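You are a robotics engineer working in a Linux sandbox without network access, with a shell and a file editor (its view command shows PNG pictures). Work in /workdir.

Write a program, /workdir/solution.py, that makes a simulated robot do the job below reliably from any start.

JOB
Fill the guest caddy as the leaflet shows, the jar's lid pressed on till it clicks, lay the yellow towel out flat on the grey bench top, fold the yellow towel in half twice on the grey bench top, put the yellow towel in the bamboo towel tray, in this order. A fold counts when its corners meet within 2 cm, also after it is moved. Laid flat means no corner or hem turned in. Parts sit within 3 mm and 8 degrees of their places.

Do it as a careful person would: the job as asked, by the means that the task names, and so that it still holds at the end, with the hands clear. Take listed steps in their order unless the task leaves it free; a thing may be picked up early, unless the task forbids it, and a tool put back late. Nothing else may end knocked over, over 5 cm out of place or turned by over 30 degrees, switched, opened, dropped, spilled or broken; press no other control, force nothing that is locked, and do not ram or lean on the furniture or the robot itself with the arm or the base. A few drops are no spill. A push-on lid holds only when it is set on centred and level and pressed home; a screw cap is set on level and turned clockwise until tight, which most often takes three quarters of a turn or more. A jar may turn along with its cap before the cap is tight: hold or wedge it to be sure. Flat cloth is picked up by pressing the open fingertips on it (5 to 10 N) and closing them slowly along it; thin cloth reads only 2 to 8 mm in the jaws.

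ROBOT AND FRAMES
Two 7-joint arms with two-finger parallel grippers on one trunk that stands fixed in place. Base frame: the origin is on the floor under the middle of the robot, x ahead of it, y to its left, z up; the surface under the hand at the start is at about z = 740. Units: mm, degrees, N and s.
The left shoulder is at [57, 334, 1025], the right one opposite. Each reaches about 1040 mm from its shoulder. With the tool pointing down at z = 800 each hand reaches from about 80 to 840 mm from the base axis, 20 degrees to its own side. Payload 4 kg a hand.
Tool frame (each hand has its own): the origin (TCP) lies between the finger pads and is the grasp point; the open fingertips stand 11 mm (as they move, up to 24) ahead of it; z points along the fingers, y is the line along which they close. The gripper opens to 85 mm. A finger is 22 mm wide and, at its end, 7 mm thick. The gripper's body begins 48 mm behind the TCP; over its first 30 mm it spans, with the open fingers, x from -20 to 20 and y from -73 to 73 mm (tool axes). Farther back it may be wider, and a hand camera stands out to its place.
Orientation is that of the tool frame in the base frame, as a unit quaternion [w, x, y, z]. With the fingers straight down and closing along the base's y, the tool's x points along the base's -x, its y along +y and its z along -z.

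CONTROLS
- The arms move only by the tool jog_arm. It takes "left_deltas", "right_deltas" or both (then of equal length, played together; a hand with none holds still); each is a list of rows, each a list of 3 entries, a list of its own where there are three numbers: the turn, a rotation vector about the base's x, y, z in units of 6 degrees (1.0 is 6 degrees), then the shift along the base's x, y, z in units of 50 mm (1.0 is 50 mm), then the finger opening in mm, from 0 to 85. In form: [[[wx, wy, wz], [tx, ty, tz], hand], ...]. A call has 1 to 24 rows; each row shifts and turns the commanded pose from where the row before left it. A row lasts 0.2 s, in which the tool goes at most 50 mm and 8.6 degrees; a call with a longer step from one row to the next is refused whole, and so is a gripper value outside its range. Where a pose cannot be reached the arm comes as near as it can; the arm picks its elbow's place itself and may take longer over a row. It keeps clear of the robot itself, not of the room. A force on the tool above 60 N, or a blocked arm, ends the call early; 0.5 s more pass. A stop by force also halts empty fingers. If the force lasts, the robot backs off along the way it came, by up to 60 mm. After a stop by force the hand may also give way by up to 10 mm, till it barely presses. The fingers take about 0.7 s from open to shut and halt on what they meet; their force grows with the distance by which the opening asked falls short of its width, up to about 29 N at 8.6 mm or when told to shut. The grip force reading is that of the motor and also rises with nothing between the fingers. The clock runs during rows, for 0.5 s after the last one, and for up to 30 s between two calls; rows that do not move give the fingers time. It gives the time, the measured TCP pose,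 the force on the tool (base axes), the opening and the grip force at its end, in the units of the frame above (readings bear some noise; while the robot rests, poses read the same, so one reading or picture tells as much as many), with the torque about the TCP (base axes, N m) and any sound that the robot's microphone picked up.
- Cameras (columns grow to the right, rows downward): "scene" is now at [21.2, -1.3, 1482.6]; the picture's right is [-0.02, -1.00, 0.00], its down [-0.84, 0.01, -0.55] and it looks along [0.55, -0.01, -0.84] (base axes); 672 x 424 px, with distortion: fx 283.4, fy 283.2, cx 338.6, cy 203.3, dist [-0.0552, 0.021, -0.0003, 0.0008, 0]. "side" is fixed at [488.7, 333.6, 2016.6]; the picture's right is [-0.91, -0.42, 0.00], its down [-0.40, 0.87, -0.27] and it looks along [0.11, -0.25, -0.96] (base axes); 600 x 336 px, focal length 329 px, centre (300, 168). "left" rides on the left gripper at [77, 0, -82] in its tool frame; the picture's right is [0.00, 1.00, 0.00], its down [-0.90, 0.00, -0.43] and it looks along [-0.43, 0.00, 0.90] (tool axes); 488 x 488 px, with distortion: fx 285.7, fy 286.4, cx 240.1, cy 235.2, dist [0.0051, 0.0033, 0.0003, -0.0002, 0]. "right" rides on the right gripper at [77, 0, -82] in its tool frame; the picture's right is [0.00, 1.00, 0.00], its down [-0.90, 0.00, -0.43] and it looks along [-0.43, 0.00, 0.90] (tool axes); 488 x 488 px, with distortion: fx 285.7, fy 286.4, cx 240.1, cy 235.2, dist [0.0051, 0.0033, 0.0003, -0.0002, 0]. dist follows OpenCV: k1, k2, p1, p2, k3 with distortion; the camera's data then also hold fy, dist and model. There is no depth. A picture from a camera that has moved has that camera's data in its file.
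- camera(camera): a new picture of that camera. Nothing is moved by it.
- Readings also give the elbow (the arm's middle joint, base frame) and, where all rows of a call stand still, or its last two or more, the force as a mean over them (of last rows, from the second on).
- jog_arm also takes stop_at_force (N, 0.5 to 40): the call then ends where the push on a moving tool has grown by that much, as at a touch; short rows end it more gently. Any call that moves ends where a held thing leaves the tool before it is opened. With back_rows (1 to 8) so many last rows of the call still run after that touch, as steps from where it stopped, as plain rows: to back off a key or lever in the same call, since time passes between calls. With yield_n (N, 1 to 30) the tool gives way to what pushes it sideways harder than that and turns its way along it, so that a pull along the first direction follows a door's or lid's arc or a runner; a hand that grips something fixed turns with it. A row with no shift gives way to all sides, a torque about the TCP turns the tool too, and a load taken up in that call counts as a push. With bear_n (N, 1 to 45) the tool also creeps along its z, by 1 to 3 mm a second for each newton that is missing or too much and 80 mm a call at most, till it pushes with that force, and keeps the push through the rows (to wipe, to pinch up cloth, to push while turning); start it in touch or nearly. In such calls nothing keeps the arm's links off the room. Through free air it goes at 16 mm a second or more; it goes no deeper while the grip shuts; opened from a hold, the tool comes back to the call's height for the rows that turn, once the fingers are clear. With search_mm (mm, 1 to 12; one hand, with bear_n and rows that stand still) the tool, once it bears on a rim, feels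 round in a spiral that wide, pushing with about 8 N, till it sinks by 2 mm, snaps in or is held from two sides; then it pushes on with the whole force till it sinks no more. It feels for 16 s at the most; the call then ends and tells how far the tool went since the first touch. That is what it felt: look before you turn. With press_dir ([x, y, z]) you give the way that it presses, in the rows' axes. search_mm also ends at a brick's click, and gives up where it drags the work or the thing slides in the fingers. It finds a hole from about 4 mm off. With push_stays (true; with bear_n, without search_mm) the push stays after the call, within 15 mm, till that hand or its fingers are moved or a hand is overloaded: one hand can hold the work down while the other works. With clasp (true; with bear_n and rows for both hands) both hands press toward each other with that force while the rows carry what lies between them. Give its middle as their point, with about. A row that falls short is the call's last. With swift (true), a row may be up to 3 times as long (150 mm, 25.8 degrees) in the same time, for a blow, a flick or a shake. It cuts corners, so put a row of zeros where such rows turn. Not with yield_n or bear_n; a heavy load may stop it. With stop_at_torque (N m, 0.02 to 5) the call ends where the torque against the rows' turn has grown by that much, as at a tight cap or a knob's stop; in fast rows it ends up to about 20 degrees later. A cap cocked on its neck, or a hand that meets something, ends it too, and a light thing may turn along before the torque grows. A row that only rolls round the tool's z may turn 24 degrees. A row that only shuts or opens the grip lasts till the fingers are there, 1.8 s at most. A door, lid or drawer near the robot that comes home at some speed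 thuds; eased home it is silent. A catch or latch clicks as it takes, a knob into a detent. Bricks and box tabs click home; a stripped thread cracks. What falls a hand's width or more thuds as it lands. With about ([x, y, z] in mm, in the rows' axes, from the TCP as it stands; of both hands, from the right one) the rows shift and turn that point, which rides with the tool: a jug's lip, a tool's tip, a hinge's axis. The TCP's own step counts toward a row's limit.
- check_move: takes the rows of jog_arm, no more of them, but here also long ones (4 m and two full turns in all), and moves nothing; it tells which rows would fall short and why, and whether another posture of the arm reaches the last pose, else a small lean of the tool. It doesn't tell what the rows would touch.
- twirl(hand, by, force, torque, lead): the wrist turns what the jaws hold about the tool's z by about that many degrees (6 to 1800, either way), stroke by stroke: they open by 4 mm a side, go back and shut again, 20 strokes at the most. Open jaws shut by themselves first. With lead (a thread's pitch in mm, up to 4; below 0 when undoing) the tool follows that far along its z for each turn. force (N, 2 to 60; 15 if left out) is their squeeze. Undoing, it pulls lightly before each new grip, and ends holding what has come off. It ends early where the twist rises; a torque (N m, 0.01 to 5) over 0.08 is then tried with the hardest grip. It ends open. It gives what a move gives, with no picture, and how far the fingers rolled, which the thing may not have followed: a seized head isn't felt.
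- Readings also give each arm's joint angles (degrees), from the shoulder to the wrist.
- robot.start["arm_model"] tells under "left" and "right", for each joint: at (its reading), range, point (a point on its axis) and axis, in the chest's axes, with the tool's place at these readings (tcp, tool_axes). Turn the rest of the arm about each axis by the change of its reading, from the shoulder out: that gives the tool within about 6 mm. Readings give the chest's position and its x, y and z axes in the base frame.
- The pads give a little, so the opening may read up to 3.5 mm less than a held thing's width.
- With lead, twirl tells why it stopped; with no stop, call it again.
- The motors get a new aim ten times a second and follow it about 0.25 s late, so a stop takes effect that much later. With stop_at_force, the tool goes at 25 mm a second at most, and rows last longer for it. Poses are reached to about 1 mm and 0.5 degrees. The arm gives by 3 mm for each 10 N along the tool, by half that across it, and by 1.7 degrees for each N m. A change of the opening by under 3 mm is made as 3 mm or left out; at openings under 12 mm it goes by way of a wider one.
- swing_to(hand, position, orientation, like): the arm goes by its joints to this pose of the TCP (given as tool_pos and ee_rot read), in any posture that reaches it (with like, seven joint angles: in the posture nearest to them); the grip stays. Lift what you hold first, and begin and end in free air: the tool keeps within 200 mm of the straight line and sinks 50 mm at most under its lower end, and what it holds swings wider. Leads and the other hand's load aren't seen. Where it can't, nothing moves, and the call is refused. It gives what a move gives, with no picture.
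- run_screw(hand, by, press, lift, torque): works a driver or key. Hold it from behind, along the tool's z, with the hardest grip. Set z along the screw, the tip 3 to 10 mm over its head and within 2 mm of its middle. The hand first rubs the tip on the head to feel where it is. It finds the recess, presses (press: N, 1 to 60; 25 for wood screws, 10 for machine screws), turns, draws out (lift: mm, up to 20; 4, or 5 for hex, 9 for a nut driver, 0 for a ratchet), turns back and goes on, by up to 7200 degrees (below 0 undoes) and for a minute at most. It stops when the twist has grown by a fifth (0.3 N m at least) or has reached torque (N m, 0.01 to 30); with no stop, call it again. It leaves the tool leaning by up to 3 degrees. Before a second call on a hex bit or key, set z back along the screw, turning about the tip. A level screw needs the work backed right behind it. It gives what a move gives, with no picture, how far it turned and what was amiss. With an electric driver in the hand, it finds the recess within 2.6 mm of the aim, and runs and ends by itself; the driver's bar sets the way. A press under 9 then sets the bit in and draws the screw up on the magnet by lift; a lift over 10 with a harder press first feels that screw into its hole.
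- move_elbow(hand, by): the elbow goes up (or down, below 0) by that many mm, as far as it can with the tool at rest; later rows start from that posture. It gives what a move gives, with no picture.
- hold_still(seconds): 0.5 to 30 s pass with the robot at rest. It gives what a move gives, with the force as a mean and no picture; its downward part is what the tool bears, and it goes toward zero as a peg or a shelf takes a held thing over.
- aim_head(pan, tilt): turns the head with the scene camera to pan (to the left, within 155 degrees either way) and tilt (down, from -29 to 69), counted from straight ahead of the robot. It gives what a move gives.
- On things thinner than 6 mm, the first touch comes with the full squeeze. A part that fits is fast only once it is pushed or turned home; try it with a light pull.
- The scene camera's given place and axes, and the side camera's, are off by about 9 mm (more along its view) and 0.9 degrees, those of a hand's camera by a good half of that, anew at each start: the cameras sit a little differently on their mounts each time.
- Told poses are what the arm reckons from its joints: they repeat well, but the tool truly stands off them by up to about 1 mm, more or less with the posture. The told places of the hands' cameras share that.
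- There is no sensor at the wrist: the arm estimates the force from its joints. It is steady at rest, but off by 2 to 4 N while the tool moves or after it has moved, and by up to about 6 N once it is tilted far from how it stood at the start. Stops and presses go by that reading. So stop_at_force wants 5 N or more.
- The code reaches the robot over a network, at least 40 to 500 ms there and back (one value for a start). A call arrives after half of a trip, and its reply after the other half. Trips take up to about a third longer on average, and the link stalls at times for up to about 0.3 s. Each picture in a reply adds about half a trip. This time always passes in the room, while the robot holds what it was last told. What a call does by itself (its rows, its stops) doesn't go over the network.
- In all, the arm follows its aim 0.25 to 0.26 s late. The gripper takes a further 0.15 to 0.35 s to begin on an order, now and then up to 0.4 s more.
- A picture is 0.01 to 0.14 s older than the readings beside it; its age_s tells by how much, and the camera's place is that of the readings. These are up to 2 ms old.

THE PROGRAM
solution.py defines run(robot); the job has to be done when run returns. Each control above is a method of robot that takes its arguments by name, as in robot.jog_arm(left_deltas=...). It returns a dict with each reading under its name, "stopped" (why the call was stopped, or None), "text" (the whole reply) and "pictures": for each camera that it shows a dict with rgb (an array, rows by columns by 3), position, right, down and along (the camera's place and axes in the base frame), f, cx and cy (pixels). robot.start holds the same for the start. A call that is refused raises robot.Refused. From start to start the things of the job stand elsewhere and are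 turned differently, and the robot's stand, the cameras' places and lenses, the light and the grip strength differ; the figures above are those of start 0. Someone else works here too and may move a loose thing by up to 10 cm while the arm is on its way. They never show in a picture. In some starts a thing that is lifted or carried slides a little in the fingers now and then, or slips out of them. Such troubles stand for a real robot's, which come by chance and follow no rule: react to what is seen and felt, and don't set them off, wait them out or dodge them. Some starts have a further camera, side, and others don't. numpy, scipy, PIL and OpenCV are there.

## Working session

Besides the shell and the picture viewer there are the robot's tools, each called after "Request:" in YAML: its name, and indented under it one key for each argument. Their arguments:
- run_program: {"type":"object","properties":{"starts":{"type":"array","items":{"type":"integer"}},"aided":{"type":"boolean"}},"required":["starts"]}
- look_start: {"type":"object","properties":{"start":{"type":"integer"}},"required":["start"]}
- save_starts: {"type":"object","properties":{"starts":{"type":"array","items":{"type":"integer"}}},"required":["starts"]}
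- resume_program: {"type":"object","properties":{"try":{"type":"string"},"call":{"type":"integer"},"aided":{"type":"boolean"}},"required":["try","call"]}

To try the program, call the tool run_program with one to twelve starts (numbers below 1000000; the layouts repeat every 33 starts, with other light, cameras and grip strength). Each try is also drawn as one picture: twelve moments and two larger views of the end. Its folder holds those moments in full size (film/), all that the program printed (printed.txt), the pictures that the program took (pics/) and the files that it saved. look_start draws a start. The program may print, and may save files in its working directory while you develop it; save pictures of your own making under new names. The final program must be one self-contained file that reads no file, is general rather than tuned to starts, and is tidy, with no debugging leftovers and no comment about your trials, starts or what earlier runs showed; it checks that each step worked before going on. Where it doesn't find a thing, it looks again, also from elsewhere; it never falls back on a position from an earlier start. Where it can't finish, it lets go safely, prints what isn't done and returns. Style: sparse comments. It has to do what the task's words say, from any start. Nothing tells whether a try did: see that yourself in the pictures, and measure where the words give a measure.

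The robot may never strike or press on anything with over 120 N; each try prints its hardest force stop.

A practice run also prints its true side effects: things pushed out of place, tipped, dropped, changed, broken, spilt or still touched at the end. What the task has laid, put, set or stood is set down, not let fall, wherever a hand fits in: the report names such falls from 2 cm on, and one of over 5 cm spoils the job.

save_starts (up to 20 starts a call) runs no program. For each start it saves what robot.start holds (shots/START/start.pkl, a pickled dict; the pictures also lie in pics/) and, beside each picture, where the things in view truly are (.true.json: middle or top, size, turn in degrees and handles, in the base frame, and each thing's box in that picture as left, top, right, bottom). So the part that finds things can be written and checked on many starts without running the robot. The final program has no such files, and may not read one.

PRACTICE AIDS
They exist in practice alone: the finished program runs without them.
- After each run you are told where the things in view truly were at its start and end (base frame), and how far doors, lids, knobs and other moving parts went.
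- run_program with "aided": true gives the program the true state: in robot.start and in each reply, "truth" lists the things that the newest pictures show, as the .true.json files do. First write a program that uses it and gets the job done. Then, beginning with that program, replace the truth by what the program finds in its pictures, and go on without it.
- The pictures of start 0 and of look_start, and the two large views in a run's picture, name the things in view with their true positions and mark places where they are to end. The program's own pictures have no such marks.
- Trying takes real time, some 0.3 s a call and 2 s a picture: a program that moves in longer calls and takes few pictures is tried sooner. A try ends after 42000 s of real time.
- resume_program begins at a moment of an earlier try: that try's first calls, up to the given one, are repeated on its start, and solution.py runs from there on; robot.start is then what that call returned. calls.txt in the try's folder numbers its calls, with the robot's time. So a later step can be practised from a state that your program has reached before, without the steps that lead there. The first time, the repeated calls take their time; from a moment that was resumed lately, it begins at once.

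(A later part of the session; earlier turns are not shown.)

```bash
cd /workdir; cat dev/p55_towel.py dev/x15.py dev/dev_common.py
```

```text
# ---------------------------------------------------------------- the towel

NEAR_HEM = 60.0


class TowelWork(Fingers):
    def __init__(self, rig, caddy):
        super().__init__(rig)
        self.bench, self.caddy = rig.bench, caddy
        self.left, self.right = rig.hands
        self.tray = self.lane = self.tip = None
        rig.obstacles = [(FULL_CADDY, caddy)]

    def at(self, x, y):
        """A point so far in from the bench's front edge and to the left of the free lane's middle."""
        return vec(self.bench.front + x, self.lane + y)

    # ---- looking

    def find_tray(self):
        places = [self.bench.at(*place) for place in ((420, -420), (300, -380), (400, -250))]
        for place in ([self.tray.p] if self.tray else []) + places:
            sighting = search(BAMBOO, [self.right.look_at(place, -40, 0, 400)], standing(0, 0, self.bench.z))
            report("tray", BAMBOO, sighting)
            if sighting.good and sighting.seen > 0.8:
                self.tray = standing(*sighting.pose.p, wrap(sighting.pose.yaw, 180))
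                return
        raise Trouble("the towel tray was not found")

    def prepare(self):
        """Finds the tray, sets the right camera's seat by it, and picks the lane between tray and caddy."""
        self.left.park()
        self.find_tray()
        views = [self.right.look_at(self.tray.p, yaw, pitch, distance)
                 for yaw, pitch, distance in ((15, 12, 290), (-50, 0, 440), (-110, 0, 280))]
        sighting = fit(BAMBOO, self.tray, views, [8, 8, 0.3, 0, 0, 3], (9, 7, 5, 4, 3, 2, 1.5), mount_spread=[4, 4, 6, 0.6, 0.6, 0.6])
        report("calibration", BAMBOO, sighting, self.right.mount)
        if not sighting.good:
            self.right.mount = np.zeros(6)
            raise Trouble("the towel tray does not keep its place from picture to picture")
        self.tray = sighting.pose
        low, high = self.tray.apply(BAMBOO.points)[:, 1].max(), self.caddy.apply(CADDY.points)[:, 1].min()
        self.lane = min((low + high) / 2, low + TOWEL_SHORT / 2 + 60)

    def glance(self, hand, centre, yaw, height):
        eye = vec(centre, self.bench.z + height) - 15 * toward(yaw)
        for aside in (0, 25, -25, 50, -50):
            pose = hand.eased(Pose(eye, facing(yaw + aside, -8)))
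            if hand.route(pose)[0] < 6:
                break
        hand.travel(pose, grip=85)
        view = hand.look()
        view.hide(self.caddy.apply(FULL_CADDY.solids[1]))
        return view

    def survey(self, hand, centre, yaw, height, thickness=3.0, whole=True):
        """The towel's outline; more pictures are taken where it is missing or runs out of sight."""
        views, elsewhere = [], [self.at(*place) for place in ((380, 100), (200, -200), (150, 200))]
        while True:
            views.append(self.glance(hand, centre, yaw, height))
            outline = see_towel(views, self.bench, self.bench.z + thickness)
            note(views[-1], outline)
            if outline is None:
                if not elsewhere:
                    raise Trouble("the towel was not found")
                centre, height = elsewhere.pop(0), 400
            elif whole and outline.blind.any() and len(views) < 3:
                centre = (outline.rim[outline.blind].mean(0) * 2 + outline.middle) / 3
            else:
                return outline

    # ---- laying it flat

    def abreast(self, stations, span, inward, y=0.0):
        """A path for two corners side by side; inward is the left one's, and the right one's mirrors it."""
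        return lambda hold: [hold.pinch.spot(self.at(x, y + hold.hand.side * (span + more) / 2), height, hold.hand.side * inward)
                             for x, height, more in stations]

    def trail(self, corners):
        """Lifts the towel by one of the corners and lays it down in a line behind the right hand."""
        end = vec(self.bench.front + 100, self.bench.middle - 470)
        lines = [heading(self.bench.at(x, 0)[:2] - end) for x in range(150, 400, 20)]
        line = max(lines, key=lambda line: min(norm(end + 540 * flat(line) - self.caddy.p[:2]), 190) + line / 90)

        def path(hold):
            return [Spot(hold.pinch.p, 150, hold.pinch.along),
                    *[hold.pinch.spot(end + run * flat(line), height, line) for run, height in ((490, 500), (255, 255), (30, 30), (0, 14))]]

        self.pinch(path, *[{self.right: Pinch.on_hem(corner, side)} for corner in corners
                           for side in ((-1, 1) if norm(corner.sides[0]) > min(60, norm(corner.sides[1])) else (1, -1))])
        self.carry(path, slice(2), step=40)
        self.rig.wait(1)
        self.carry(path, slice(2, None))
        return end + 390 * flat(line)

    def lay_diagonal(self, tip):
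        """With one corner held, takes the opposite one and lays the diagonal so that the other two show."""
        span = np.hypot(TOWEL_SHORT, TOWEL_LONG) - 12
        path = self.abreast([(220, 200, -20), (280, 310, -15), (280, 310, 0), (350, 270, 0), (230, 150, 0), (100, 35, 0), (70, 14, 0)],
                            span, -90, -10)
        self.pinch(path, *[{self.left: Pinch.on_hem(tip, side)} for side in (-1, 1)])
        self.carry(path, slice(2))
        self.carry(self.abreast([(280, 310, 45)], span, -90, -10), step=3, stop_at_force=5)
        report("span", norm(self.holds[self.left].place - self.holds[self.right].place))
        self.carry(path, slice(2, 3))
        self.shake(45 * Z)
        self.carry(path, slice(3, 4))
        self.rig.wait(1)
        self.rig.picture("scene")
        self.carry(path, slice(4, None), step=25)

    def lay_flat(self, pinches, away):
        """Hangs the towel by a short hem and lays it down along the lane."""
        stations = ([(200, 200, -25), (100, 420, -15), (70, 400, -4), (105, 335, -4), (400, 60, -4), (455, 14, -4)] if away else
                    [(250, 220, -25), (430, 410, -15), (455, 395, -4), (425, 335, -4), (130, 60, -4), (75, 14, -4)])
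        path = self.abreast(stations, TOWEL_SHORT, -135 if away else -45)
        self.pinch(path, pinches)
        self.carry(path, slice(3))
        self.rig.wait(1)
        self.rig.picture("scene")
        self.carry(path, slice(3, None), step=25)
        self.release(*self.rig.hands)

    def open_up(self, outline, attempt):
        """From any heap to a towel that lies roughly flat."""
        def promise(corner):
            return norm(corner.p - outline.middle) - 2 * abs(corner.angle - 90) if self.tip is None else -norm(corner.p - self.tip)

        corners = sorted(outline.corners, key=promise, reverse=True)
        if not corners:
            raise Trouble("the towel shows no corner")
        self.tip = None
        tail = self.trail((corners[attempt % min(2, len(corners)):] + corners)[:3])
        held = self.holds[self.right].place
        tip = max(self.survey(self.left, tail, 70, 330, whole=False).corners, key=lambda c: norm(c.p - held), default=None)
        report("tip", tip, tip and norm(tip.p - held))
        if tip is None or norm(tip.p - held) < 400:
            self.tip = tip and tip.p
            raise Trouble("the towel was not held by a corner")
        self.lay_diagonal(tip)
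        self.release(self.right)
        held = self.holds[self.left].place
        peaks = [c for c in self.survey(self.right, self.at(220, -20), -60, 400, whole=False).corners
                 if 215 < norm(c.p - held) < 310 and abs(c.angle - 90) < 25 and c.p[0] > held[0] + 100]
        report("peaks", peaks, held)
        if not peaks:
            raise Trouble("no third corner showed")
        self.lay_flat({self.right: Pinch.on_hem(max(peaks, key=lambda c: c.p[1]), 1)}, away=True)

    def lay_again(self, hems):
        a, b = max(hems, key=lambda hem: min(norm(hem[0].sides[1]), norm(hem[1].sides[0])))
        away = a.p[1] < b.p[1]
        first, second = (self.right, self.left) if away else (self.left, self.right)
        self.lay_flat({first: Pinch.on_hem(a, 1), second: Pinch.on_hem(b, -1)}, away)

    def smooth(self, quad):
        """Drags the near or the far corners to their places, whichever pulls the towel straight."""
        near = quad.points[:, 0].mean() > self.bench.front + NEAR_HEM + TOWEL_LONG / 2 - 10
        x = NEAR_HEM + 22 - 25 if near else NEAR_HEM + TOWEL_LONG - 22 + 15
        corners = quad.corners[1:3] if near else quad.corners[::3]
        self.drag({hand: (corner.p + 31 * flat(corner.inward), self.at(x, hand.side * (TOWEL_SHORT / 2 - 20)))
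                   for hand, corner in zip(self.rig.hands, corners)})

    def spread(self):
        """Works on the towel till it lies flat in the lane; gives its corners."""
        smoothed = laid = opened = 0
        for _ in range(12):
            self.left.park()
            outline = self.survey(self.right, self.at(280, 15), -90, 470)
            quad = outline.quad()
            slack = np.array([TOWEL_LONG, TOWEL_SHORT] * 2) - quad.sides
            astray = quad.points[1:3].mean(0) - self.at(NEAR_HEM + 10, 0)
            report("quad", quad.points.tolist(), [bool(c) for c in quad.corners], quad.gap, slack, astray, quad.yaw)
            whole = all(quad.corners) and quad.gap < 25 and np.abs(slack).max() < 35
            if whole and quad.gap < 7 and slack.max() < 5 and (np.abs(astray) < [35, 20]).all() and abs(quad.yaw) < 4:
                return quad
            try:
                if whole and smoothed < 3:
                    smoothed += 1
                    self.smooth(quad)
                elif outline.short_hems() and laid < 2:
                    smoothed, laid = 0, laid + 1
                    self.lay_again(outline.short_hems())
                else:
                    smoothed, laid, opened = 0, 0, opened + 1
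                    self.open_up(outline, (opened - 1) // 2)
            except Trouble as trouble:
                report("Trouble", trouble)
                self.let_go()
        raise Trouble("the towel could not be laid flat")

    def let_go(self):
        """Lowers whatever is held onto the bench and opens the fingers."""
        for hand, hold in list(self.holds.items()):
            if hand.grip == 0 and hand.opening > 2.2:
                place = np.clip(hold.place, self.at(80, -150), self.at(250, 130)) if hand.pose.p[2] > self.bench.z + 80 else hold.place
                other = self.rig.other(hand)
                if other in self.holds and other.opening > 2.2 and other.grip == 0:
                    place = hold.place
                hand.move(hold.pose(Spot(place, 25, heading(hold.along))), may_stop=True)
        if self.holds:
            self.release(*self.holds)

    # ---- folding

    def fold_over(self, quad):
        """Carries the far corners over onto the near ones and brushes their turned-back tips flat."""
        far_left, near_left, near_right, far_right = quad.corners
        pinches = {self.left: Pinch.on_hem(far_left, -1), self.right: Pinch.on_hem(far_right, 1)}
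        along, across = quad.yaw + 180, unit(near_right.p - near_left.p)
        goals = {self.left: near_left.p + 12 * across, self.right: near_right.p - 12 * across}

        def short_of(*stations):
            return lambda hold: [Spot(goals[hold.hand] - short * flat(along), height, along) for short, height in stations]

        def path(hold):
            run = norm(goals[hold.hand] - hold.pinch.p) - 22 - 63
            arc = [(63 + (1 - t) * run, 22 + lift * (run + 30)) for t, lift in ((0.04, 0.08), (0.38, 0.37), (0.6, 0.37), (0.92, 0.1), (1, 0))]
            return short_of(*arc, (-15, 22))(hold)

        self.pinch(path, pinches)
        self.carry(path, slice(3), step=25)
        self.carry(path, slice(3, 5), step=20)
        self.rig.picture("right"); self.rig.picture("left")
        self.rig.play({hand: [(hand.pose, 30)] for hand in pinches})
        self.carry(short_of((58, 57)))
        for hand in pinches:
            hand.grip = 0
        self.carry(short_of((118, 57), (118, 42), (118, 13.5)), step=20)
        self.carry(short_of((86, 13.5), (64, 31), (48, 33), (24, 21), (-2, 18), (-8, 72)), step=9)
        self.rig.picture("right"); self.rig.picture("left")
        self.withdraw(*pinches)

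    def fold_across(self, quad):
        """Lifts the halved towel by its middle and lays it down to the right."""
        far_left, near_left, near_right, far_right = quad.points
        along = quad.yaw - 90
        near = near_left + (near_right - near_left) * 4 / 9
        pinches = [Pinch(near + inset * flat(quad.yaw), along, 6, 64, follow=False) for inset in (17, 168)]

        def path(hold):
            return [Spot(hold.pinch.p + ahead * flat(along), height, along)
                    for ahead, height in ((-10, 100), (-70, 185), (-70, 160), (-55, 132), (-5, 120), (50, 58), (75, 30))]

        self.pinch(path, dict(zip((self.left, self.right), pinches)), dict(zip((self.right, self.left), pinches)))
        self.carry(path, slice(2), step=30)
        self.rig.wait(1)
        self.rig.picture("right"); self.rig.picture("left")
        self.carry(path, slice(2, 5), step=15)
        self.carry(path, slice(5, None), step=20)
        self.rig.picture("right"); self.rig.picture("left")
        self.release(*self.rig.hands)

    def put_away(self, quad):
        """Pinches the four corners together, lifts the towel and lays it into the tray."""
        corner, yaw = quad.points[1], self.tray.yaw
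        goal = self.tray.apply([-100, 76, 0])[:2]
        pinch = Pinch(corner + 29 * flat(quad.yaw - 40), quad.yaw - 40, 6, 70, 5)

        def path(hold):
            return [Spot(origin + 60 * flat(turned - 40) + ahead * flat(turned - 33), height, turned - 40)
                    for origin, turned, stations in ((corner, quad.yaw, ((25, 80), (100, 180), (150, 260))),
                                                     (goal, yaw, ((175, 260), (185, 205), (110, 135), (5, 50), (0, 36), (8, 20))))
                    for ahead, height in stations]

        self.pinch(path, {self.right: pinch})
        self.rig.picture("right")
        self.carry(path, slice(3), step=20)
        self.rig.wait(1)
        self.rig.picture("scene")
        self.carry(path, slice(3, 5), step=25)
        self.rig.wait(1)
        self.carry(path, slice(5, 7), step=15)
        self.carry(path, slice(7, None), step=8)
        self.rig.picture("right")
        self.release(self.right)
        self.rig.picture("right")
SHOW_TOWEL=True
def score(tag):
    t=TRUTH['yellow towel']; d=np.array(t['own_corners'],float)[:,:2]
    print('SCORE',tag,'open',t['lies_open'],'top',t['top_z'],'spread %.0f'%max(norm(a-b) for a in d for b in d),np.array(t['own_corners']).astype(int).tolist())
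@guarded
def run(robot):
    rig=Rig(robot); b=rig.bench=truth_bench(robot); L,R=rig.hands
    if b.room(L.pose.p)<120: L.shift(Y*(b.room(L.pose.p)-120))
    c=TRUTH['walnut guest caddy']
    w=TowelWork(rig,standing(*c['centre'][:2],740,c['yaw']+CADDY_YAW)); w.prepare()
    q=w.spread(); score('flat')
    w.fold_over(q); L.park()
    q=w.survey(R,q.points[1:3].mean(0)+[100,0],-70,330,9).quad(); report('quad1',q.points.tolist(),q.sides,q.gap); score('fold1')
    w.fold_across(q); L.park()
    q=w.survey(R,q.points.mean(0)+[-20,-20],-70,220,12).quad(); report('quad2',q.points.tolist(),q.sides,q.gap); score('fold2')
    w.put_away(q)
    q=w.survey(R,w.tray.p[:2],-60,250,18).quad(); report('quad3',q.points.tolist(),q.sides,q.gap); score('tray')
CADDY_YAW=0

np.set_printoptions(precision=1, suppress=True, linewidth=200, legacy='1.25')
import os, pickle, builtins, traceback
_LOG = open('log.txt', 'w', buffering=1) if 'runs' in os.getcwd() else None
def print(*a, **k): builtins.print(*a, **k, file=_LOG)
START = int(os.environ.get('N') or (os.getcwd().split('start')[-1].split('_')[0] if 'start' in os.getcwd() else 0))
def resumed(robot):
    if 'arm_model' not in robot.start:
        first = pickle.load(open(f'/workdir/shots/{START % 33}/start.pkl', 'rb'))
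        robot.start = {**first, **robot.start, 'resumed': True}
    import glob, json
    for f in glob.glob(f'/workdir/shots/{START % 33}/pics/*.true.json'):
        for t in json.load(open(f))['things']: TRUTH[t['name']] = t
def guarded(f):
    def run(robot):
        resumed(robot)
        try: f(robot)
        except Exception:
            print(traceback.format_exc()); builtins.print(traceback.format_exc()[-200:])
    return run
_call = Rig.call
TRUTH = {}
import time as _time
_T0 = _time.time(); print('wall clock', _T0)
def _predict(h, rows):
    p, q, big = h.pose, h.joints, 0
    for w, t, g in rows:
        p = Pose(p.p + 50 * np.array(t), turn(w, 6) @ p.R)
        n = h.chain.settle(q, p, 6)[0]; big = max(big, np.abs(n - q).max()); q = n
    return q, big
def _logged(self, control, **a):
    pred = {h: _predict(h, a[h.name + '_deltas']) for h in self.hands if h.name + '_deltas' in a}
    r = _call(self, control, **a)
    for h, (q, big) in pred.items():
        if not r['stopped'] and np.abs(q - h.joints).max() > 6: print('   ELBOW?', h.name, 'predicted', q.round(), 'step', round(big, 1))
    self.n = getattr(self, 'n', 0) + 1
    for t in r.get('truth', []): TRUTH[t['name']] = t
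    if control == 'camera':
        t = TRUTH.get('yellow towel')
        print(f'#{self.n} camera', a['camera'], (str(t['own_corners']).replace('.0',''), t['lies_open'], t['top_z']) if t and SHOW_TOWEL else '')
    else:
        hs = [h for h in self.hands if h.name + '_deltas' in a or a.get('hand') == h.name] or self.hands
        o = {k: v for k, v in a.items() if k not in ('left_deltas', 'right_deltas', 'position', 'orientation', 'like', 'hand')}
        extra = {k: v for k, v in r.items() if not k.startswith(('left_', 'right_', 'chest', 'head', 'truth', 'pictures', 'text', 'time_s', 'stopped')) and 'joints allow' not in k}
        print(f'#{self.n} {control[:5]} t={r["time_s"]} w={_time.time()-_T0:.0f}', o or '', *[f'{h.name[0]} {h.pose.p} j{np.round(h.joints).astype(int)} F{h.force} o{h.opening}' for h in hs], (r['stopped'] or '')[:110], extra or '')
    return r
Rig.call = _logged
SHOW_TOWEL = False
def truth_bench(robot):
    for t in robot.start.get('truth', []): TRUTH[t['name']] = t
    b = TRUTH['grey bench top']['top']
    return Bench(b[0] - 390, b[1] + 570, 740.0)
def note(view, o):
    print('   outline area %.0f' % o.area, 'blind %.2f' % o.blind.mean(), *['%s a%d s%d/%d' % (c.p.round(), c.angle, norm(c.sides[0]), norm(c.sides[1])) for c in o.corners])

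NAMES={'green bottle':'green shampoo bottle','yellow bottle':'yellow conditioner bottle','blue bottle':'blue shower gel bottle','pink bottle':'pink body milk bottle','jar':'cotton pad jar','tumbler':'white tumbler','soap dish':'guest soap dish','soap':'lavender soap bar','lid':'wooden jar lid','caddy':'walnut guest caddy','towel tray':'bamboo towel tray'}
def report(what, *a):
    a=list(a)
    if a and isinstance(a[0],Shape):
        sh,s=a[:2]; t=TRUTH.get(NAMES[sh.name],{}); c=s.pose.apply(sh.size*Z/2)
        a[:2]=[sh.name,c,'yaw %.1f'%s.pose.yaw if sh.period else '','q %.2f %.2f %.2f'%tuple(s[1:]),'err',c-vec(t.get('centre',t.get('top',[0,0,0]))),'tilt',t.get('tilt'),'|']
    print('  >',what,*a)
```

```bash
cd /workdir; cat dev/p30_parts.py dev/p35_caddy.py
```

```text
# ---------------------------------------------------------------- seeing rigid things

def ring(radius, z, x=0.0, y=0.0, count=48):
    angles = (np.arange(count) + 0.5) * 2 * np.pi / count
    return np.c_[x + radius * np.cos(angles), y + radius * np.sin(angles), np.full(count, z)]


def frame(half_x, half_y, corner, z, y=0.0):
    loop = ring(corner, z, count=24)
    return loop + np.sign(loop) * [half_x - corner, half_y - corner, 0] + [0, y, 0]


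def lathe(*profile):
    return np.vstack([ring(radius, z) for radius, z in profile])


def cushion(half_x, half_y, height, edge):
    return np.vstack([frame(half_x - inset, half_y - inset, edge - inset + 0.01, z)
                      for a in np.radians([0, 22, 45, 68, 90]) for inset in [edge * (1 - np.cos(a))]
                      for z in (edge * (1 - np.sin(a)), height - edge * (1 - np.sin(a)))])


def walk(loop, spacing):
    """Evenly spread points on a closed line, each with its tangent."""
    legs = np.roll(loop, -1, 0) - loop
    lengths = np.linalg.norm(legs, axis=1) + 1e-9
    ends = np.cumsum(lengths)
    marks = np.arange(spacing / 2, ends[-1], spacing)
    leg = np.searchsorted(ends, marks)
    tangents = legs[leg] / lengths[leg, None]
    return np.c_[loop[leg] + tangents * (marks - ends[leg] + lengths[leg])[:, None], tangents]


class Shape:
    """Convex solids (lower ones first), edges on top, and points that show the colour. The origin is under its foot."""

    def __init__(self, name, hue, saturation, solids, loops, paint, period=0, outlined=True):
        self.name, self.solids, self.paint, self.period, self.outlined = name, solids, paint, period, outlined
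        self.hue, self.saturation = hue, saturation
        self.points = np.vstack(solids)
        self.size = self.points.max(0)
        self.reach = np.linalg.norm(self.points[:, :2], axis=1).max()
        self.spacing = max(2.5, self.reach / 22)
        self.edges = np.vstack([np.zeros((0, 6)), *[walk(loop, self.spacing) for loop in loops]])

    def contour(self, pose, view):
        """The points and tangents, in the thing's own frame, at which a picture should show edges."""
        found = [self.edges if (view.camera().p - pose.apply(self.size * Z)) @ pose.R[:, 2] > 0 else self.edges[:0]]
        covers = []
        for solid in self.solids[::-1] if self.outlined else ():
            pixels = view.project(pose.apply(solid)).astype(np.float32)
            hull = cv2.convexHull(pixels, returnPoints=False)[:, 0]
            rim = walk(solid[hull], self.spacing)
            for cover in covers:
                rim = rim[[cv2.pointPolygonTest(cover, tuple(p), True) < -2 for p in view.project(pose.apply(rim[:, :3]))]]
            covers.append(pixels[hull])
            found.append(rim)
        return np.vstack(found)

    def likeness(self, view):
        along, across = np.moveaxis(view.chroma @ turn(Z, self.hue)[:2, :2], -1, 0)
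        return np.exp(-((along - self.saturation) / (0.04 + 0.35 * self.saturation)) ** 2
                      - (across / (0.035 + 0.14 * self.saturation)) ** 2).astype(np.float32)

    def distance(self, pose, points):
        """How far points lie from the boxes or cylinders that enclose the solids."""
        local, nearest = pose.inverse().apply(points), np.inf
        for solid in self.solids:
            low, high = solid.min(0), solid.max(0)
            out = np.maximum(low - local, local - high)
            if not self.period:
                out = np.c_[np.linalg.norm(local[:, :2], axis=1) - high[0], out[:, 2]]
            nearest = np.minimum(nearest, np.linalg.norm(np.maximum(out, 0), axis=1) + np.minimum(out.max(1), 0))
        return nearest


def bottle(colour, hue, saturation):
    return Shape(f"{colour} bottle", hue, saturation, [lathe((14.1, 1), (14.1, 58.5), (9.6, 67)), lathe((9.6, 67), (9.6, 79.7))],
                 [ring(9.6, 79.7)], np.vstack([ring(12.5, 61, count=8), ring(11, 54, count=4)]))


def cup(name, hue, saturation, radius, wall, height):
    return Shape(name, hue, saturation, [lathe((radius, 1), (radius, height))], [ring(radius, height), ring(radius - wall, height)],
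                 np.vstack([ring(radius - wall / 2, height, count=10), ring(radius - wall, height - 8, count=6)]))


BOTTLES = [bottle("green", 122, 0.45), bottle("yellow", 46, 0.8), bottle("blue", 210, 0.65), bottle("pink", 349, 0.36)]
JAR = cup("jar", 155, 0.12, 24.1, 3.6, 46.3)
TUMBLER = cup("tumbler", 31, 0.1, 25, 3.3, 78.5)
LID = Shape("lid", 32, 0.4, [lathe((23.9, 6.8), (23.9, 15.3), (22.5, 17))], [], np.vstack([ring(19, 17, count=10), ring(8, 17, count=4)]))
DISH = Shape("soap dish", 155, 0.12, [np.vstack([frame(45.8, 29.8, 7, 2), frame(46, 30, 7, 16.6)])], [frame(42, 26, 2, 17)],
             np.vstack([walk(frame(43, 27, 4, 17), 18)[:, :3]]), 180)
SOAP = Shape("soap", 275, 0.3, [cushion(35.3, 20.4, 24, 6)], [], block((-29, -10, 10, 29), (-14, 0, 14), (23,)), 180)
PARTS = [*BOTTLES, JAR, TUMBLER, LID, DISH, SOAP]

CADDY = Shape("caddy", 26.5, 0.6, [block((-85, 85), (-100, 100), (0, 14)), block((-85, 85), (-28, 100), (14, 26))],
              [frame(85, 64, 0.1, 26, 36), np.array([[-85, -28, 14], [-85, -100, 14], [85, -100, 14], [85, -28, 14.0]]),
               frame(47, 31, 0.1, 14, -60), ring(24.6, 26, -40, 8), ring(25.6, 26, 40, 8),
               *[ring(radius, 26, x, y) for x in (-60, -20, 20, 60) for radius, y in ((14.6, 70), (4.5, 92.5))]],
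              np.vstack([block((-75, -25, 25, 75), (-90, -65, -40), (14,)), block((-77, 0, 77), (-15, 15, 45), (26,)),
                         block((-78, -40, 0, 40, 78), (90,), (26,))]), 360, outlined=False)
FULL_CADDY = Shape("filled caddy", 0, 0, [block((-85, 85), (-100, 100), (0, 38)), block((-75, 75), (-18, 86), (38, 88))], [], None, 360)
BAMBOO = Shape("towel tray", 36, 0.47, [np.vstack([frame(130 - inset, 105 - inset, 13 - inset, z) for inset, z in ((1, 1), (0, 4), (0, 24.5), (1, 27), (3.5, 28))])],
               [frame(123.3, 98.3, 6, 26)], block((-118, -60, 0, 60, 118), (-92, -30, 30, 92), (20,)), 180)

UPRIGHT = np.array([5, 5, 0, 0, 0, 5.0])


class Sighting(namedtuple("Sighting", "pose support colour seen")):
    """A pose, with the shares of its edges that were found, of its colour, and of it that was in sight."""

    @property
    def merit(self):
        return self.support * min(1, self.colour / 0.25) * min(1, self.seen / 0.4)

    @property
    def good(self):
        return self.merit > 0.52


def solve(residuals, guess, weight):
    """Robust least squares for unknowns that each have a spread of 1 about 0."""
    for _ in range(4):
        error = residuals(guess)
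        J = np.column_stack([(residuals(guess + 1e-3 * e) - error) / 1e-3 for e in np.eye(len(guess))])
        trust = weight / (1 + (error / max(0.5, 1.5 * np.median(np.abs(error)))) ** 2)
        guess = guess - np.linalg.solve(J.T * trust @ J + np.eye(len(guess)), J.T @ (trust * error) + guess)
    return guess


def fit(shape, pose, views, spread=UPRIGHT, reaches=(3, 2, 1.5), axes=np.eye(3), mount_spread=()):
    """Draws a pose onto the edges in the pictures; with mount_spread the camera's seat on the hand is fitted too."""
    spread = vec(spread, mount_spread)
    first_mount = views[0].hand.mount

    def state(unknowns):
        change = unknowns * spread
        mount = first_mount + change[6:] if len(mount_spread) else None
        middle = pose.apply(shape.size * Z / 2)
        R = turn(axes @ change[3:6], 1)
        return Pose(middle + axes @ change[:3] + R @ (pose.p - middle), R @ pose.R), mount

    def residuals(unknowns):
        now, mount = state(unknowns)
        return np.concatenate([((view.project(now.apply(points), mount) - pixels) * normals).sum(1)
                               for view, points, pixels, normals in matches])

    unknowns = np.zeros(len(spread))
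    for reach in reaches:
        now, mount = state(unknowns)
        matches, shown, total = [], 0, 0
        for view in views:
            contour = shape.contour(now, view)
            pixels, normals, visible = view.trace(now, contour, mount)
            pixels, found = view.nearest_edges(pixels, normals, reach)
            matches.append((view, *(column[found & visible] for column in (contour[:, :3], pixels, normals))))
            shown, total = shown + visible.sum(), total + len(visible)
        if sum(len(match[1]) for match in matches) < 12:
            return Sighting(pose, 0, 0, 0)
        unknowns = solve(residuals, unknowns, 1.0)
    now, mount = state(unknowns)
    if mount is not None:
        views[0].hand.mount = mount
    colours = np.concatenate([view.read(shape.likeness(view), pixels)[view.shows(pixels)] for view in views
                              for pixels in [view.project(now.apply(shape.paint))[None]]])
    return Sighting(now, (np.abs(residuals(unknowns)) < 0.9).sum() / shown, colours.sum() / max(len(colours), 2), shown / total)


def search(shape, views, rest, centre=None, radius=np.inf):
    """The best sighting of a thing that lies like the pose rest, but for its place and yaw."""
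    bench = views[0].hand.rig.bench
    period = shape.period if abs(rest.R[2, 2]) > 0.9 else 360
    likeness = [shape.likeness(view) for view in views]
    arm = np.linalg.norm(rest.apply(shape.points)[:, :2] - rest.p[:2], axis=1).max()

    def place(candidates, points):
        x, y, yaw = candidates.T[:, :, None].astype(np.float32)
        cos, sin = np.cos(yaw), np.sin(yaw)
        return np.stack([x + cos * points[:, 0] - sin * points[:, 1], y + sin * points[:, 0] + cos * points[:, 1],
                         np.broadcast_to(points[:, 2], (len(x), len(points)))], -1)

    def pose_of(candidate):
        return standing(*candidate[:2], 0, np.degrees(candidate[2])) @ rest

    def score(candidates, contours, step):
        paint = place(candidates, rest.apply(shape.paint))
        sums = np.zeros((4, len(candidates)))
        for view, like, contour in zip(views, likeness, contours):
            pixels = view.project(paint)
            shown = view.shows(pixels)
            sums[:2] += (view.read(like, pixels) * shown).sum(1), shown.sum(1) + 1
            if len(contour):
                ends = rest.apply(np.vstack([contour[:, :3], contour[:, :3] + contour[:, 3:]]))
                pixels, ahead = np.split(view.project(place(candidates, ends)), 2, axis=1)
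                shown = view.shows(pixels)
                sums[2:] += (view.edge_match(pixels, ahead - pixels, step) * shown).sum(1), shown.sum(1) + 0.15 * len(contour)
        return np.sqrt(sums[0] / sums[1]) * (0.2 + sums[2] / np.maximum(sums[3], 1))

    coarse = max(4.0, arm / 9)
    grid = Grid(bench.front, bench.front + 600, bench.right, bench.left, coarse)
    cells = grid.points(rest.apply(shape.paint)[:, 2].mean())
    tinted = sum(view.read(cv2.blur(like, (9, 9)), pixels) * view.shows(pixels)
                 for view, like in zip(views, likeness) for pixels in [view.project(cells)]) > 0.3
    if centre is not None:
        tinted &= np.linalg.norm(cells[..., :2] - centre[:2], axis=2) < radius + arm
    tinted = cv2.dilate(tinted.astype(np.uint8), np.ones((7, 7) if arm < 60 else (1, 1))) > 0
    if centre is not None:
        tinted &= np.linalg.norm(cells[..., :2] - centre[:2], axis=2) < radius + coarse
    yaws = np.arange(0, np.radians(period) + 1e-6, 1.3 * coarse / arm)
    candidates = np.array([(*cell[:2], yaw) for cell in cells[tinted] for yaw in yaws]).reshape(-1, 3)
    if not len(candidates):
        return Sighting(rest, 0, 0, 0)
    sparse = shape.edges[::len(shape.edges) // 50 + 1] if rest.R[2, 2] > 0.9 else shape.edges[:0]
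    scores = np.concatenate([score(candidates[i:i + 5000], [sparse] * len(views), coarse) for i in range(0, len(candidates), 5000)])
    moves = block((-1, 0, 1), (-1, 0, 1), (-1 / arm, 0, 1 / arm) if period else (0,))
    results = []
    for _ in range(6):
        best, step = candidates[scores.argmax()], coarse
        scores[(np.linalg.norm(candidates[:, :2] - best[:2], axis=1) < 2.1 * coarse)
               & (np.abs(wrap(candidates[:, 2] - best[2], np.radians(period or 360))) * arm < 2.8 * coarse)] = -1
        contours = [shape.contour(pose_of(best), view) for view in views]
        while step > 0.6:
            near = score(best + step * moves, contours, step)
            best, step = best + step * moves[near.argmax()], step * 0.7
        results.append((near.max(), best))
    pose = pose_of(max(results, key=lambda result: result[0])[1])
    return fit(shape, pose, views, UPRIGHT * [1, 1, 1, 1, 1, period > 0])


# ---------------------------------------------------------------- filling the caddy

TRAY_FLOOR, TRAY_RIM, CLEAR_HEIGHT = 6.0, 13.0, 100.0
PITCHES = {0: 0, 12: 0.5, -12: 0.8, 22: 1.5, -22: 2, 32: 3, -32: 3.5, 45: 5, -45: 5.5}

# Where each part belongs in the caddy's frame, and how deep it goes in there.
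SEATS = {**{part: (standing(x, 70, 8), 18) for part, x in zip(BOTTLES, (-60, -20, 20, 60))},
         JAR: (standing(-40, 8, 8), 18), TUMBLER: (standing(40, 8, 8), 18), LID: (standing(-40, 8, 47.2), 6.8),
         DISH: (standing(0, -60, 8), 6), SOAP: (standing(0, -60, 12), 13)}

# The middle of the pads' contact, the line they close along, and how far they may reach below that middle.
Grip = namedtuple("Grip", "point closing width opening room cost")
GRIPS = {**dict.fromkeys(BOTTLES, [Grip((0, 0, 48), 0, 28, 40, 11, 0), Grip((0, 0, 73), 0, 19, 31, 6, 2)]),
         JAR: [Grip((0, 0, 35), 0, 48, 60, 12, 0)], TUMBLER: [Grip((0, 0, 62), 0, 50, 62, 15, 0)],
         LID: [Grip((0, 0, 12.5), 0, 48, 60, 4, 0)],
         DISH: [Grip((0, 28, 12.8), 90, 4, 14, 4.2, 0), Grip((44, 0, 12.8), 0, 4, 14, 4.2, 1.5)],
         SOAP: [Grip((0, 0, 17), 90, 40, 50, 5, 0), Grip((0, 0, 17), 0, 70, 82, 5, 2)]}
Transfer = namedtuple("Transfer", "grip tool spin_from spin_to then")


@functools.cache
def gripper_balls(opening):
    """Points (x, y, z, radius) that cover the gripper and its camera."""
    palm, _, *fingers = gripper_blocks(opening, 14)
    points = np.vstack([a + t * (b - a) for part in (palm, *fingers)
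                        for a, b in itertools.combinations(part, 2) for t in (0, 0.25, 0.5, 0.75, 1)])
    points = np.unique(points.round(1), axis=0)
    return np.vstack([np.c_[points, np.zeros(len(points))], TOOL_BALLS[TOOL_BALLS[:, 2] < -90]])


def spun(pose, degrees):
    return pose @ standing(0, 0, 0, degrees)


class CaddyWork:
    def __init__(self, rig):
        self.rig, self.hand = rig, rig.left
        self.caddy, self.loose, self.placed = None, {}, {}

    @property
    def bench(self):
        return self.rig.bench

    def things(self):
        return {**self.loose, **{part: self.caddy @ pose for part, pose in self.placed.items()}}

    def seat(self, part):
        seat = SEATS[part][0]
        under = {LID: JAR, SOAP: DISH}.get(part)
        if under in self.placed:
            seat = Pose(vec(self.placed[under].p[:2], seat.p[2]), seat.R)
        return self.caddy @ seat

    # ---- looking

    def masked(self, view, shape, held=()):
        """The view without the things that may stand in front of a shape."""
        view, eye, things = copy.copy(view), view.camera().p, self.things()
        view.free = view.free.copy()
        for other, pose in [*things.items(), *held]:
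            if shape is CADDY or (other is not shape and shape in things and (other, shape) not in ((JAR, LID), (DISH, SOAP))
                                  and norm((pose.p - eye)[:2]) < norm((things[shape].p - eye)[:2])):
                view.hide(pose.apply(other.points), 5)
        return view

    def survey(self, first_views):
        """Finds the caddy, sets the hand camera's seat by it, and finds the walls and the parts."""
        hand = self.hand
        self.find_caddy()
        views = [hand.look_at(self.caddy.p, yaw, pitch, 270) for yaw, pitch in ((-25, 20), (25, -5), (70, 22), (115, 0))]
        first = search(CADDY, views[1:2], standing(0, 0, self.bench.z)).pose
        sighting = fit(CADDY, first, views, [8, 8, 0.5, 0, 0, 3], (9, 7, 5, 4, 3, 2, 1.5), mount_spread=[4, 4, 4, 0.6, 0.6, 0.6])
        report("calibration", CADDY, sighting, hand.mount)
        if not sighting.good:
            raise Trouble("the caddy does not keep its place from picture to picture")
        self.caddy = sighting.pose
        views = [hand.look_at(self.bench.at(440, 430, 30), yaw, pitch, 300) for yaw, pitch in ((90, 8), (40, 18))]
        self.rig.bench = find_bench(first_views + views)
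        report("bench", vars(self.bench))
        for part in PARTS:
            sighting = search(part, views, standing(0, 0, self.bench.z + TRAY_FLOOR))
            report("survey", part, sighting)
            if sighting.good:
                self.loose[part] = sighting.pose

    def find_caddy(self):
        for x, y, yaw in ((370, 160, 25), (330, 0, 0), (330, 300, 70)):
            view = self.hand.look_at(self.bench.at(x, y), yaw, 0, 430)
            sighting = search(CADDY, [view], standing(0, 0, self.bench.z))
            report("find", CADDY, sighting)
            if sighting.good:
                self.caddy = sighting.pose
                return
        raise Trouble("the caddy was not found")

    def find_part(self, part):
        """Looks for a part that is not where it was last seen."""
        last = self.loose.pop(part, None)
        targets = [self.bench.at(*place) for place in ((430, 420), (370, 180), (180, 330), (200, 0))]
        for target in ([vec(last.p[:2], self.bench.z)] if last else []) + targets:
            views = [self.hand.look_at(target, yaw, 8, 330) for yaw in (80, 20)]
            sightings = [search(part, views, standing(0, 0, self.bench.z + z)) for z in (0, TRAY_FLOOR)]
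            sighting = max(sightings, key=lambda s: s.merit)
            report("find", part, sighting)
            if sighting.good:
                self.loose[part] = sighting.pose
                return
        raise Trouble(f"the {part.name} was not found")

    def check_caddy(self, view, held=()):
        """Takes up the caddy's place from a picture; false if it is not to be seen there."""
        view = self.masked(view, CADDY, held)
        sighting = fit(CADDY, self.caddy, [view], [1, 1, 0, 0, 0, 0.7])
        report("caddy", CADDY, sighting, sighting.pose.p - self.caddy.p)
        if sighting.support < 0.55:
            sighting = search(CADDY, [view], standing(0, 0, self.caddy.p[2]))
            report("caddy again", CADDY, sighting)
        if sighting.support < 0.55 or sighting.seen < 0.12:
            return False
        self.caddy = sighting.pose
        return True

    # ---- planning

    def clearance(self, tool, opening, part, floor):
        balls = gripper_balls(opening)
        points, radii = tool.apply(balls[:, :3]), balls[:, 3]
        gaps = [self.bench.room(points) - 5, points[:, 2] - floor, CADDY.distance(self.caddy, points)]
        gaps += [other.distance(pose, points) for other, pose in self.things().items()
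                 if other is not part and norm((pose.p - tool.p)[:2]) < 180]
        gaps = np.min(gaps, axis=0) - radii
        return gaps.min(), gaps[points[:, 2] > points[:, 2].min() + 14].min()

    def lifted(self, tool, pose):
        return tool.shifted(Z * (self.bench.z + CLEAR_HEIGHT - pose.p[2]))

    def plan(self, part):
        """The grip and the turns about the part's axis that best suit both ends of its way."""
        hand, source, seat = self.hand, self.loose[part], self.seat(part)
        spins = range(0, 360, part.period or 15)

        def options(pose, tool, grip, floor):
            for spin in spins:
                down = spun(pose, spin) @ tool
                wrists = [at.apply([0, 0, -hand.chain.lengths[2]]) for at in (down, self.lifted(down, pose))]
                span = max(norm(wrist - hand.chain.shoulder) for wrist in wrists)
                room = self.bench.room(wrists[0]) - 46
                if span < 722 and room > 15 and down.R[2, 2] < -0.6:
                    tips, rest = self.clearance(down, grip.opening, part, floor)
                    if tips > (-3 if part is SOAP else 0.5) and rest > 2:
                        yield max(0, span - 685) / 10 + max(0, 12 - rest) / 2.5 + max(0, 60 - room) / 15, spin, down

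        ranked = []
        for grip, side, pitch in itertools.product(GRIPS[part], (90, -90) if part is DISH else (90,), PITCHES):
            R = facing(grip.closing + side, pitch)
            beyond = (grip.room - 11 * abs(R[2, 0])) / -R[2, 2]
            tool = Pose(grip.point + (beyond - tip_ahead(grip.width)) * R[:, 2], R)
            ends = list(options(seat, tool, grip, self.bench.z))
            for a, b in itertools.product(options(source, tool, grip, source.p[2] + 1) if ends else (), ends):
                turning = norm(rotvec(b[2].R @ a[2].R.T))
                aside = norm(self.caddy.inverse().apply(b[2].apply([60, 0, 0]))[:2])
                cost = grip.cost + PITCHES[pitch] * max(1, 8 / grip.room) + a[0] + b[0] + turning / 120 + aside / 100
                if turning < 165:
                    ranked.append((cost + norm(rotvec(a[2].R @ hand.pose.R.T)) / 200, grip, tool, a, b))
        best, chosen = np.inf, None
        for tried, (cost, grip, tool, a, b) in enumerate(sorted(ranked, key=lambda entry: entry[0])[:150]):
            if cost >= best or (chosen and tried > 25):
                break
            then = [a[2], self.lifted(a[2], source), self.lifted(b[2], seat), b[2]]
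            strain = hand.route(then[1], then)[0]
            if strain < 10 and cost + strain < best:
                best, chosen = cost + strain, Transfer(grip, tool, a[1], b[1], then)
                note = (round(cost, 1), round(strain, 1), grip.point, 'pitch', round(np.degrees(np.arccos(-tool.R[2, 2]))), 'yaw', round(wrap(a[2].yaw + 180)), round(wrap(b[2].yaw + 180)), tried)
        if chosen is None:
            raise Trouble(f"there is no way to take the {part.name}")
        report("plan", part.name, note)
        return chosen

    # ---- handling

    def take(self, part):
        """Picks a part up; gives the transfer that was chosen."""
        hand = self.hand
        for _ in range(4):
            if part not in self.loose:
                self.find_part(part)
            transfer, before = self.plan(part), self.loose[part]
            hand.travel(transfer.then[1], transfer.then, grip=85)
            view = self.masked(hand.look(), part)
            sighting = search(part, [view], standing(0, 0, before.p[2]), before.p, 8)
            report("hover", part, sighting, sighting.pose.p - before.p)
            if not sighting.good:
                self.find_part(part)
                continue
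            yaw = before.yaw + wrap(sighting.pose.yaw - before.yaw, part.period or 1e-6)
            self.loose[part] = pose = standing(*sighting.pose.p, yaw)
            if pose.steps_to(before, 6, 5) < 1:
                break
        else:
            raise Trouble(f"the {part.name} does not keep its place")
        down = spun(pose, transfer.spin_from) @ transfer.tool
        hand.move(down.shifted(Z * max(25, part.size[2] - transfer.grip.point[2] + 22)), grip=transfer.grip.opening)
        hand.move(down, step=5, stop_at_force=10)
        if self.rig.stopped:
            self.rise()
            del self.loose[part]
            raise Trouble(f"something is in the way at the {part.name}")
        hand.home_in(down, 0.6, 2)
        hand.set_grip(0)
        report("grip", part.name, hand.opening, (hand.pose.p - down.p))
        if not max(1.5, transfer.grip.width - 5) < hand.opening < transfer.grip.width + 3:
            hand.set_grip(transfer.grip.opening)
            self.rise()
            del self.loose[part]
            raise Trouble(f"the {part.name} was missed")
        # The pads centre the part between them and leave it where it was along them.
        held = hand.pose.inverse() @ spun(pose, transfer.spin_from)
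        ideal = transfer.tool.inverse()
        return transfer, Pose(vec(held.p[0], ideal.p[1], held.p[2]), ideal.R)

    def rise(self):
        pose = self.hand.pose
        self.hand.move(pose.at_height(max(pose.p[2], self.bench.z + CLEAR_HEIGHT + 35)), may_stop=True)

    def gauge(self, part, held, view):
        """How a part really sits in the fingers."""
        tool = self.hand.pose
        sighting = fit(part, tool @ held, [view], [0.6, 0.6, 0.5, 0.15, 0.4, 0.4], axes=tool.R)
        seen = tool.inverse() @ sighting.pose
        report("gauge", part, sighting, seen.p - held.p, rotvec(seen.R @ held.R.T))
        wide = fit(part, tool @ held, [view], [5, 0.7, 5, 0.2, 5, 0.7], (12, 9, 6, 4, 3, 2, 1.5), tool.R)
        slid = tool.inverse() @ wide.pose
        report("gauge wide", part, wide, slid.p - held.p, rotvec(slid.R @ held.R.T))
        return slid if wide.support > sighting.support + 0.12 else seen

    def put(self, part):
        hand, depth = self.hand, SEATS[part][1]
        transfer, held = self.take(part)
        last = self.loose.pop(part)
        try:
            hand.move(self.lifted(hand.pose, last), step=25)
            for _ in range(3):
                seat = spun(self.seat(part), transfer.spin_to)
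                hand.move(self.lifted(seat @ held.inverse(), seat), step=30)
                view = hand.look()
                held = self.gauge(part, held, view)
                if not self.check_caddy(view, [(part, hand.pose @ held)]):
                    raise Trouble("the caddy is not where it was")
                if norm(self.seat(part).p - seat.p) < 6:
                    break
            home = spun(self.seat(part), transfer.spin_to) @ held.inverse()
            self.insert(part, home, depth)
        except Trouble:
            report("lost", part.name, hand.opening, self.rig.text[-300:])
            self.rig.picture("scene"); self.rig.picture("left")
            self.loose[part] = last
            raise
        hand.set_grip(transfer.grip.opening)
        hand.move(self.lifted(hand.pose, self.seat(part)))
        hand.set_grip(85)
        self.placed[part] = SEATS[part][0]
        view = hand.look()
        self.check_caddy(view)
        sighting = fit(part, self.seat(part), [self.masked(view, part)], [2, 2, 0, 0, 0, 2], (4, 3, 2, 1.5))
        report("placed", part, sighting, self.caddy.inverse().apply(sighting.pose.p) - SEATS[part][0].p)
        report("placed z", part, fit(part, self.seat(part), [self.masked(view, part)], [2, 2, 3, 0, 0, 2], (4, 3, 2, 1.5)))
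        if sighting.good:
            self.placed[part] = self.caddy.inverse() @ sighting.pose

    def insert(self, part, home, depth):
        hand = self.hand
        above = home.shifted(Z * (depth + 4))
        hand.move(above, step=20)
        hand.home_in(above, 0.35)
        hand.move(home.shifted(-2 * Z), step=2.5, stop_at_force=6)
        short = hand.pose.p[2] - home.p[2]
        report("insert", part.name, round(short, 1), hand.pose.p - home.p, hand.force, self.rig.stopped)
        if part is LID or short > 3.5:
            hand.stay(2, bear_n=25 if part is LID else 10, search_mm=4, press_dir=[0, 0, -1])
            report("search", part.name, hand.pose.p - home.p, hand.force, self.rig.text[-400:])
        if part is LID:
            hand.stay(6, bear_n=42, press_dir=[0, 0, -1])
            report("press", part.name, hand.pose.p - home.p, hand.force, self.rig.text[-400:])
```

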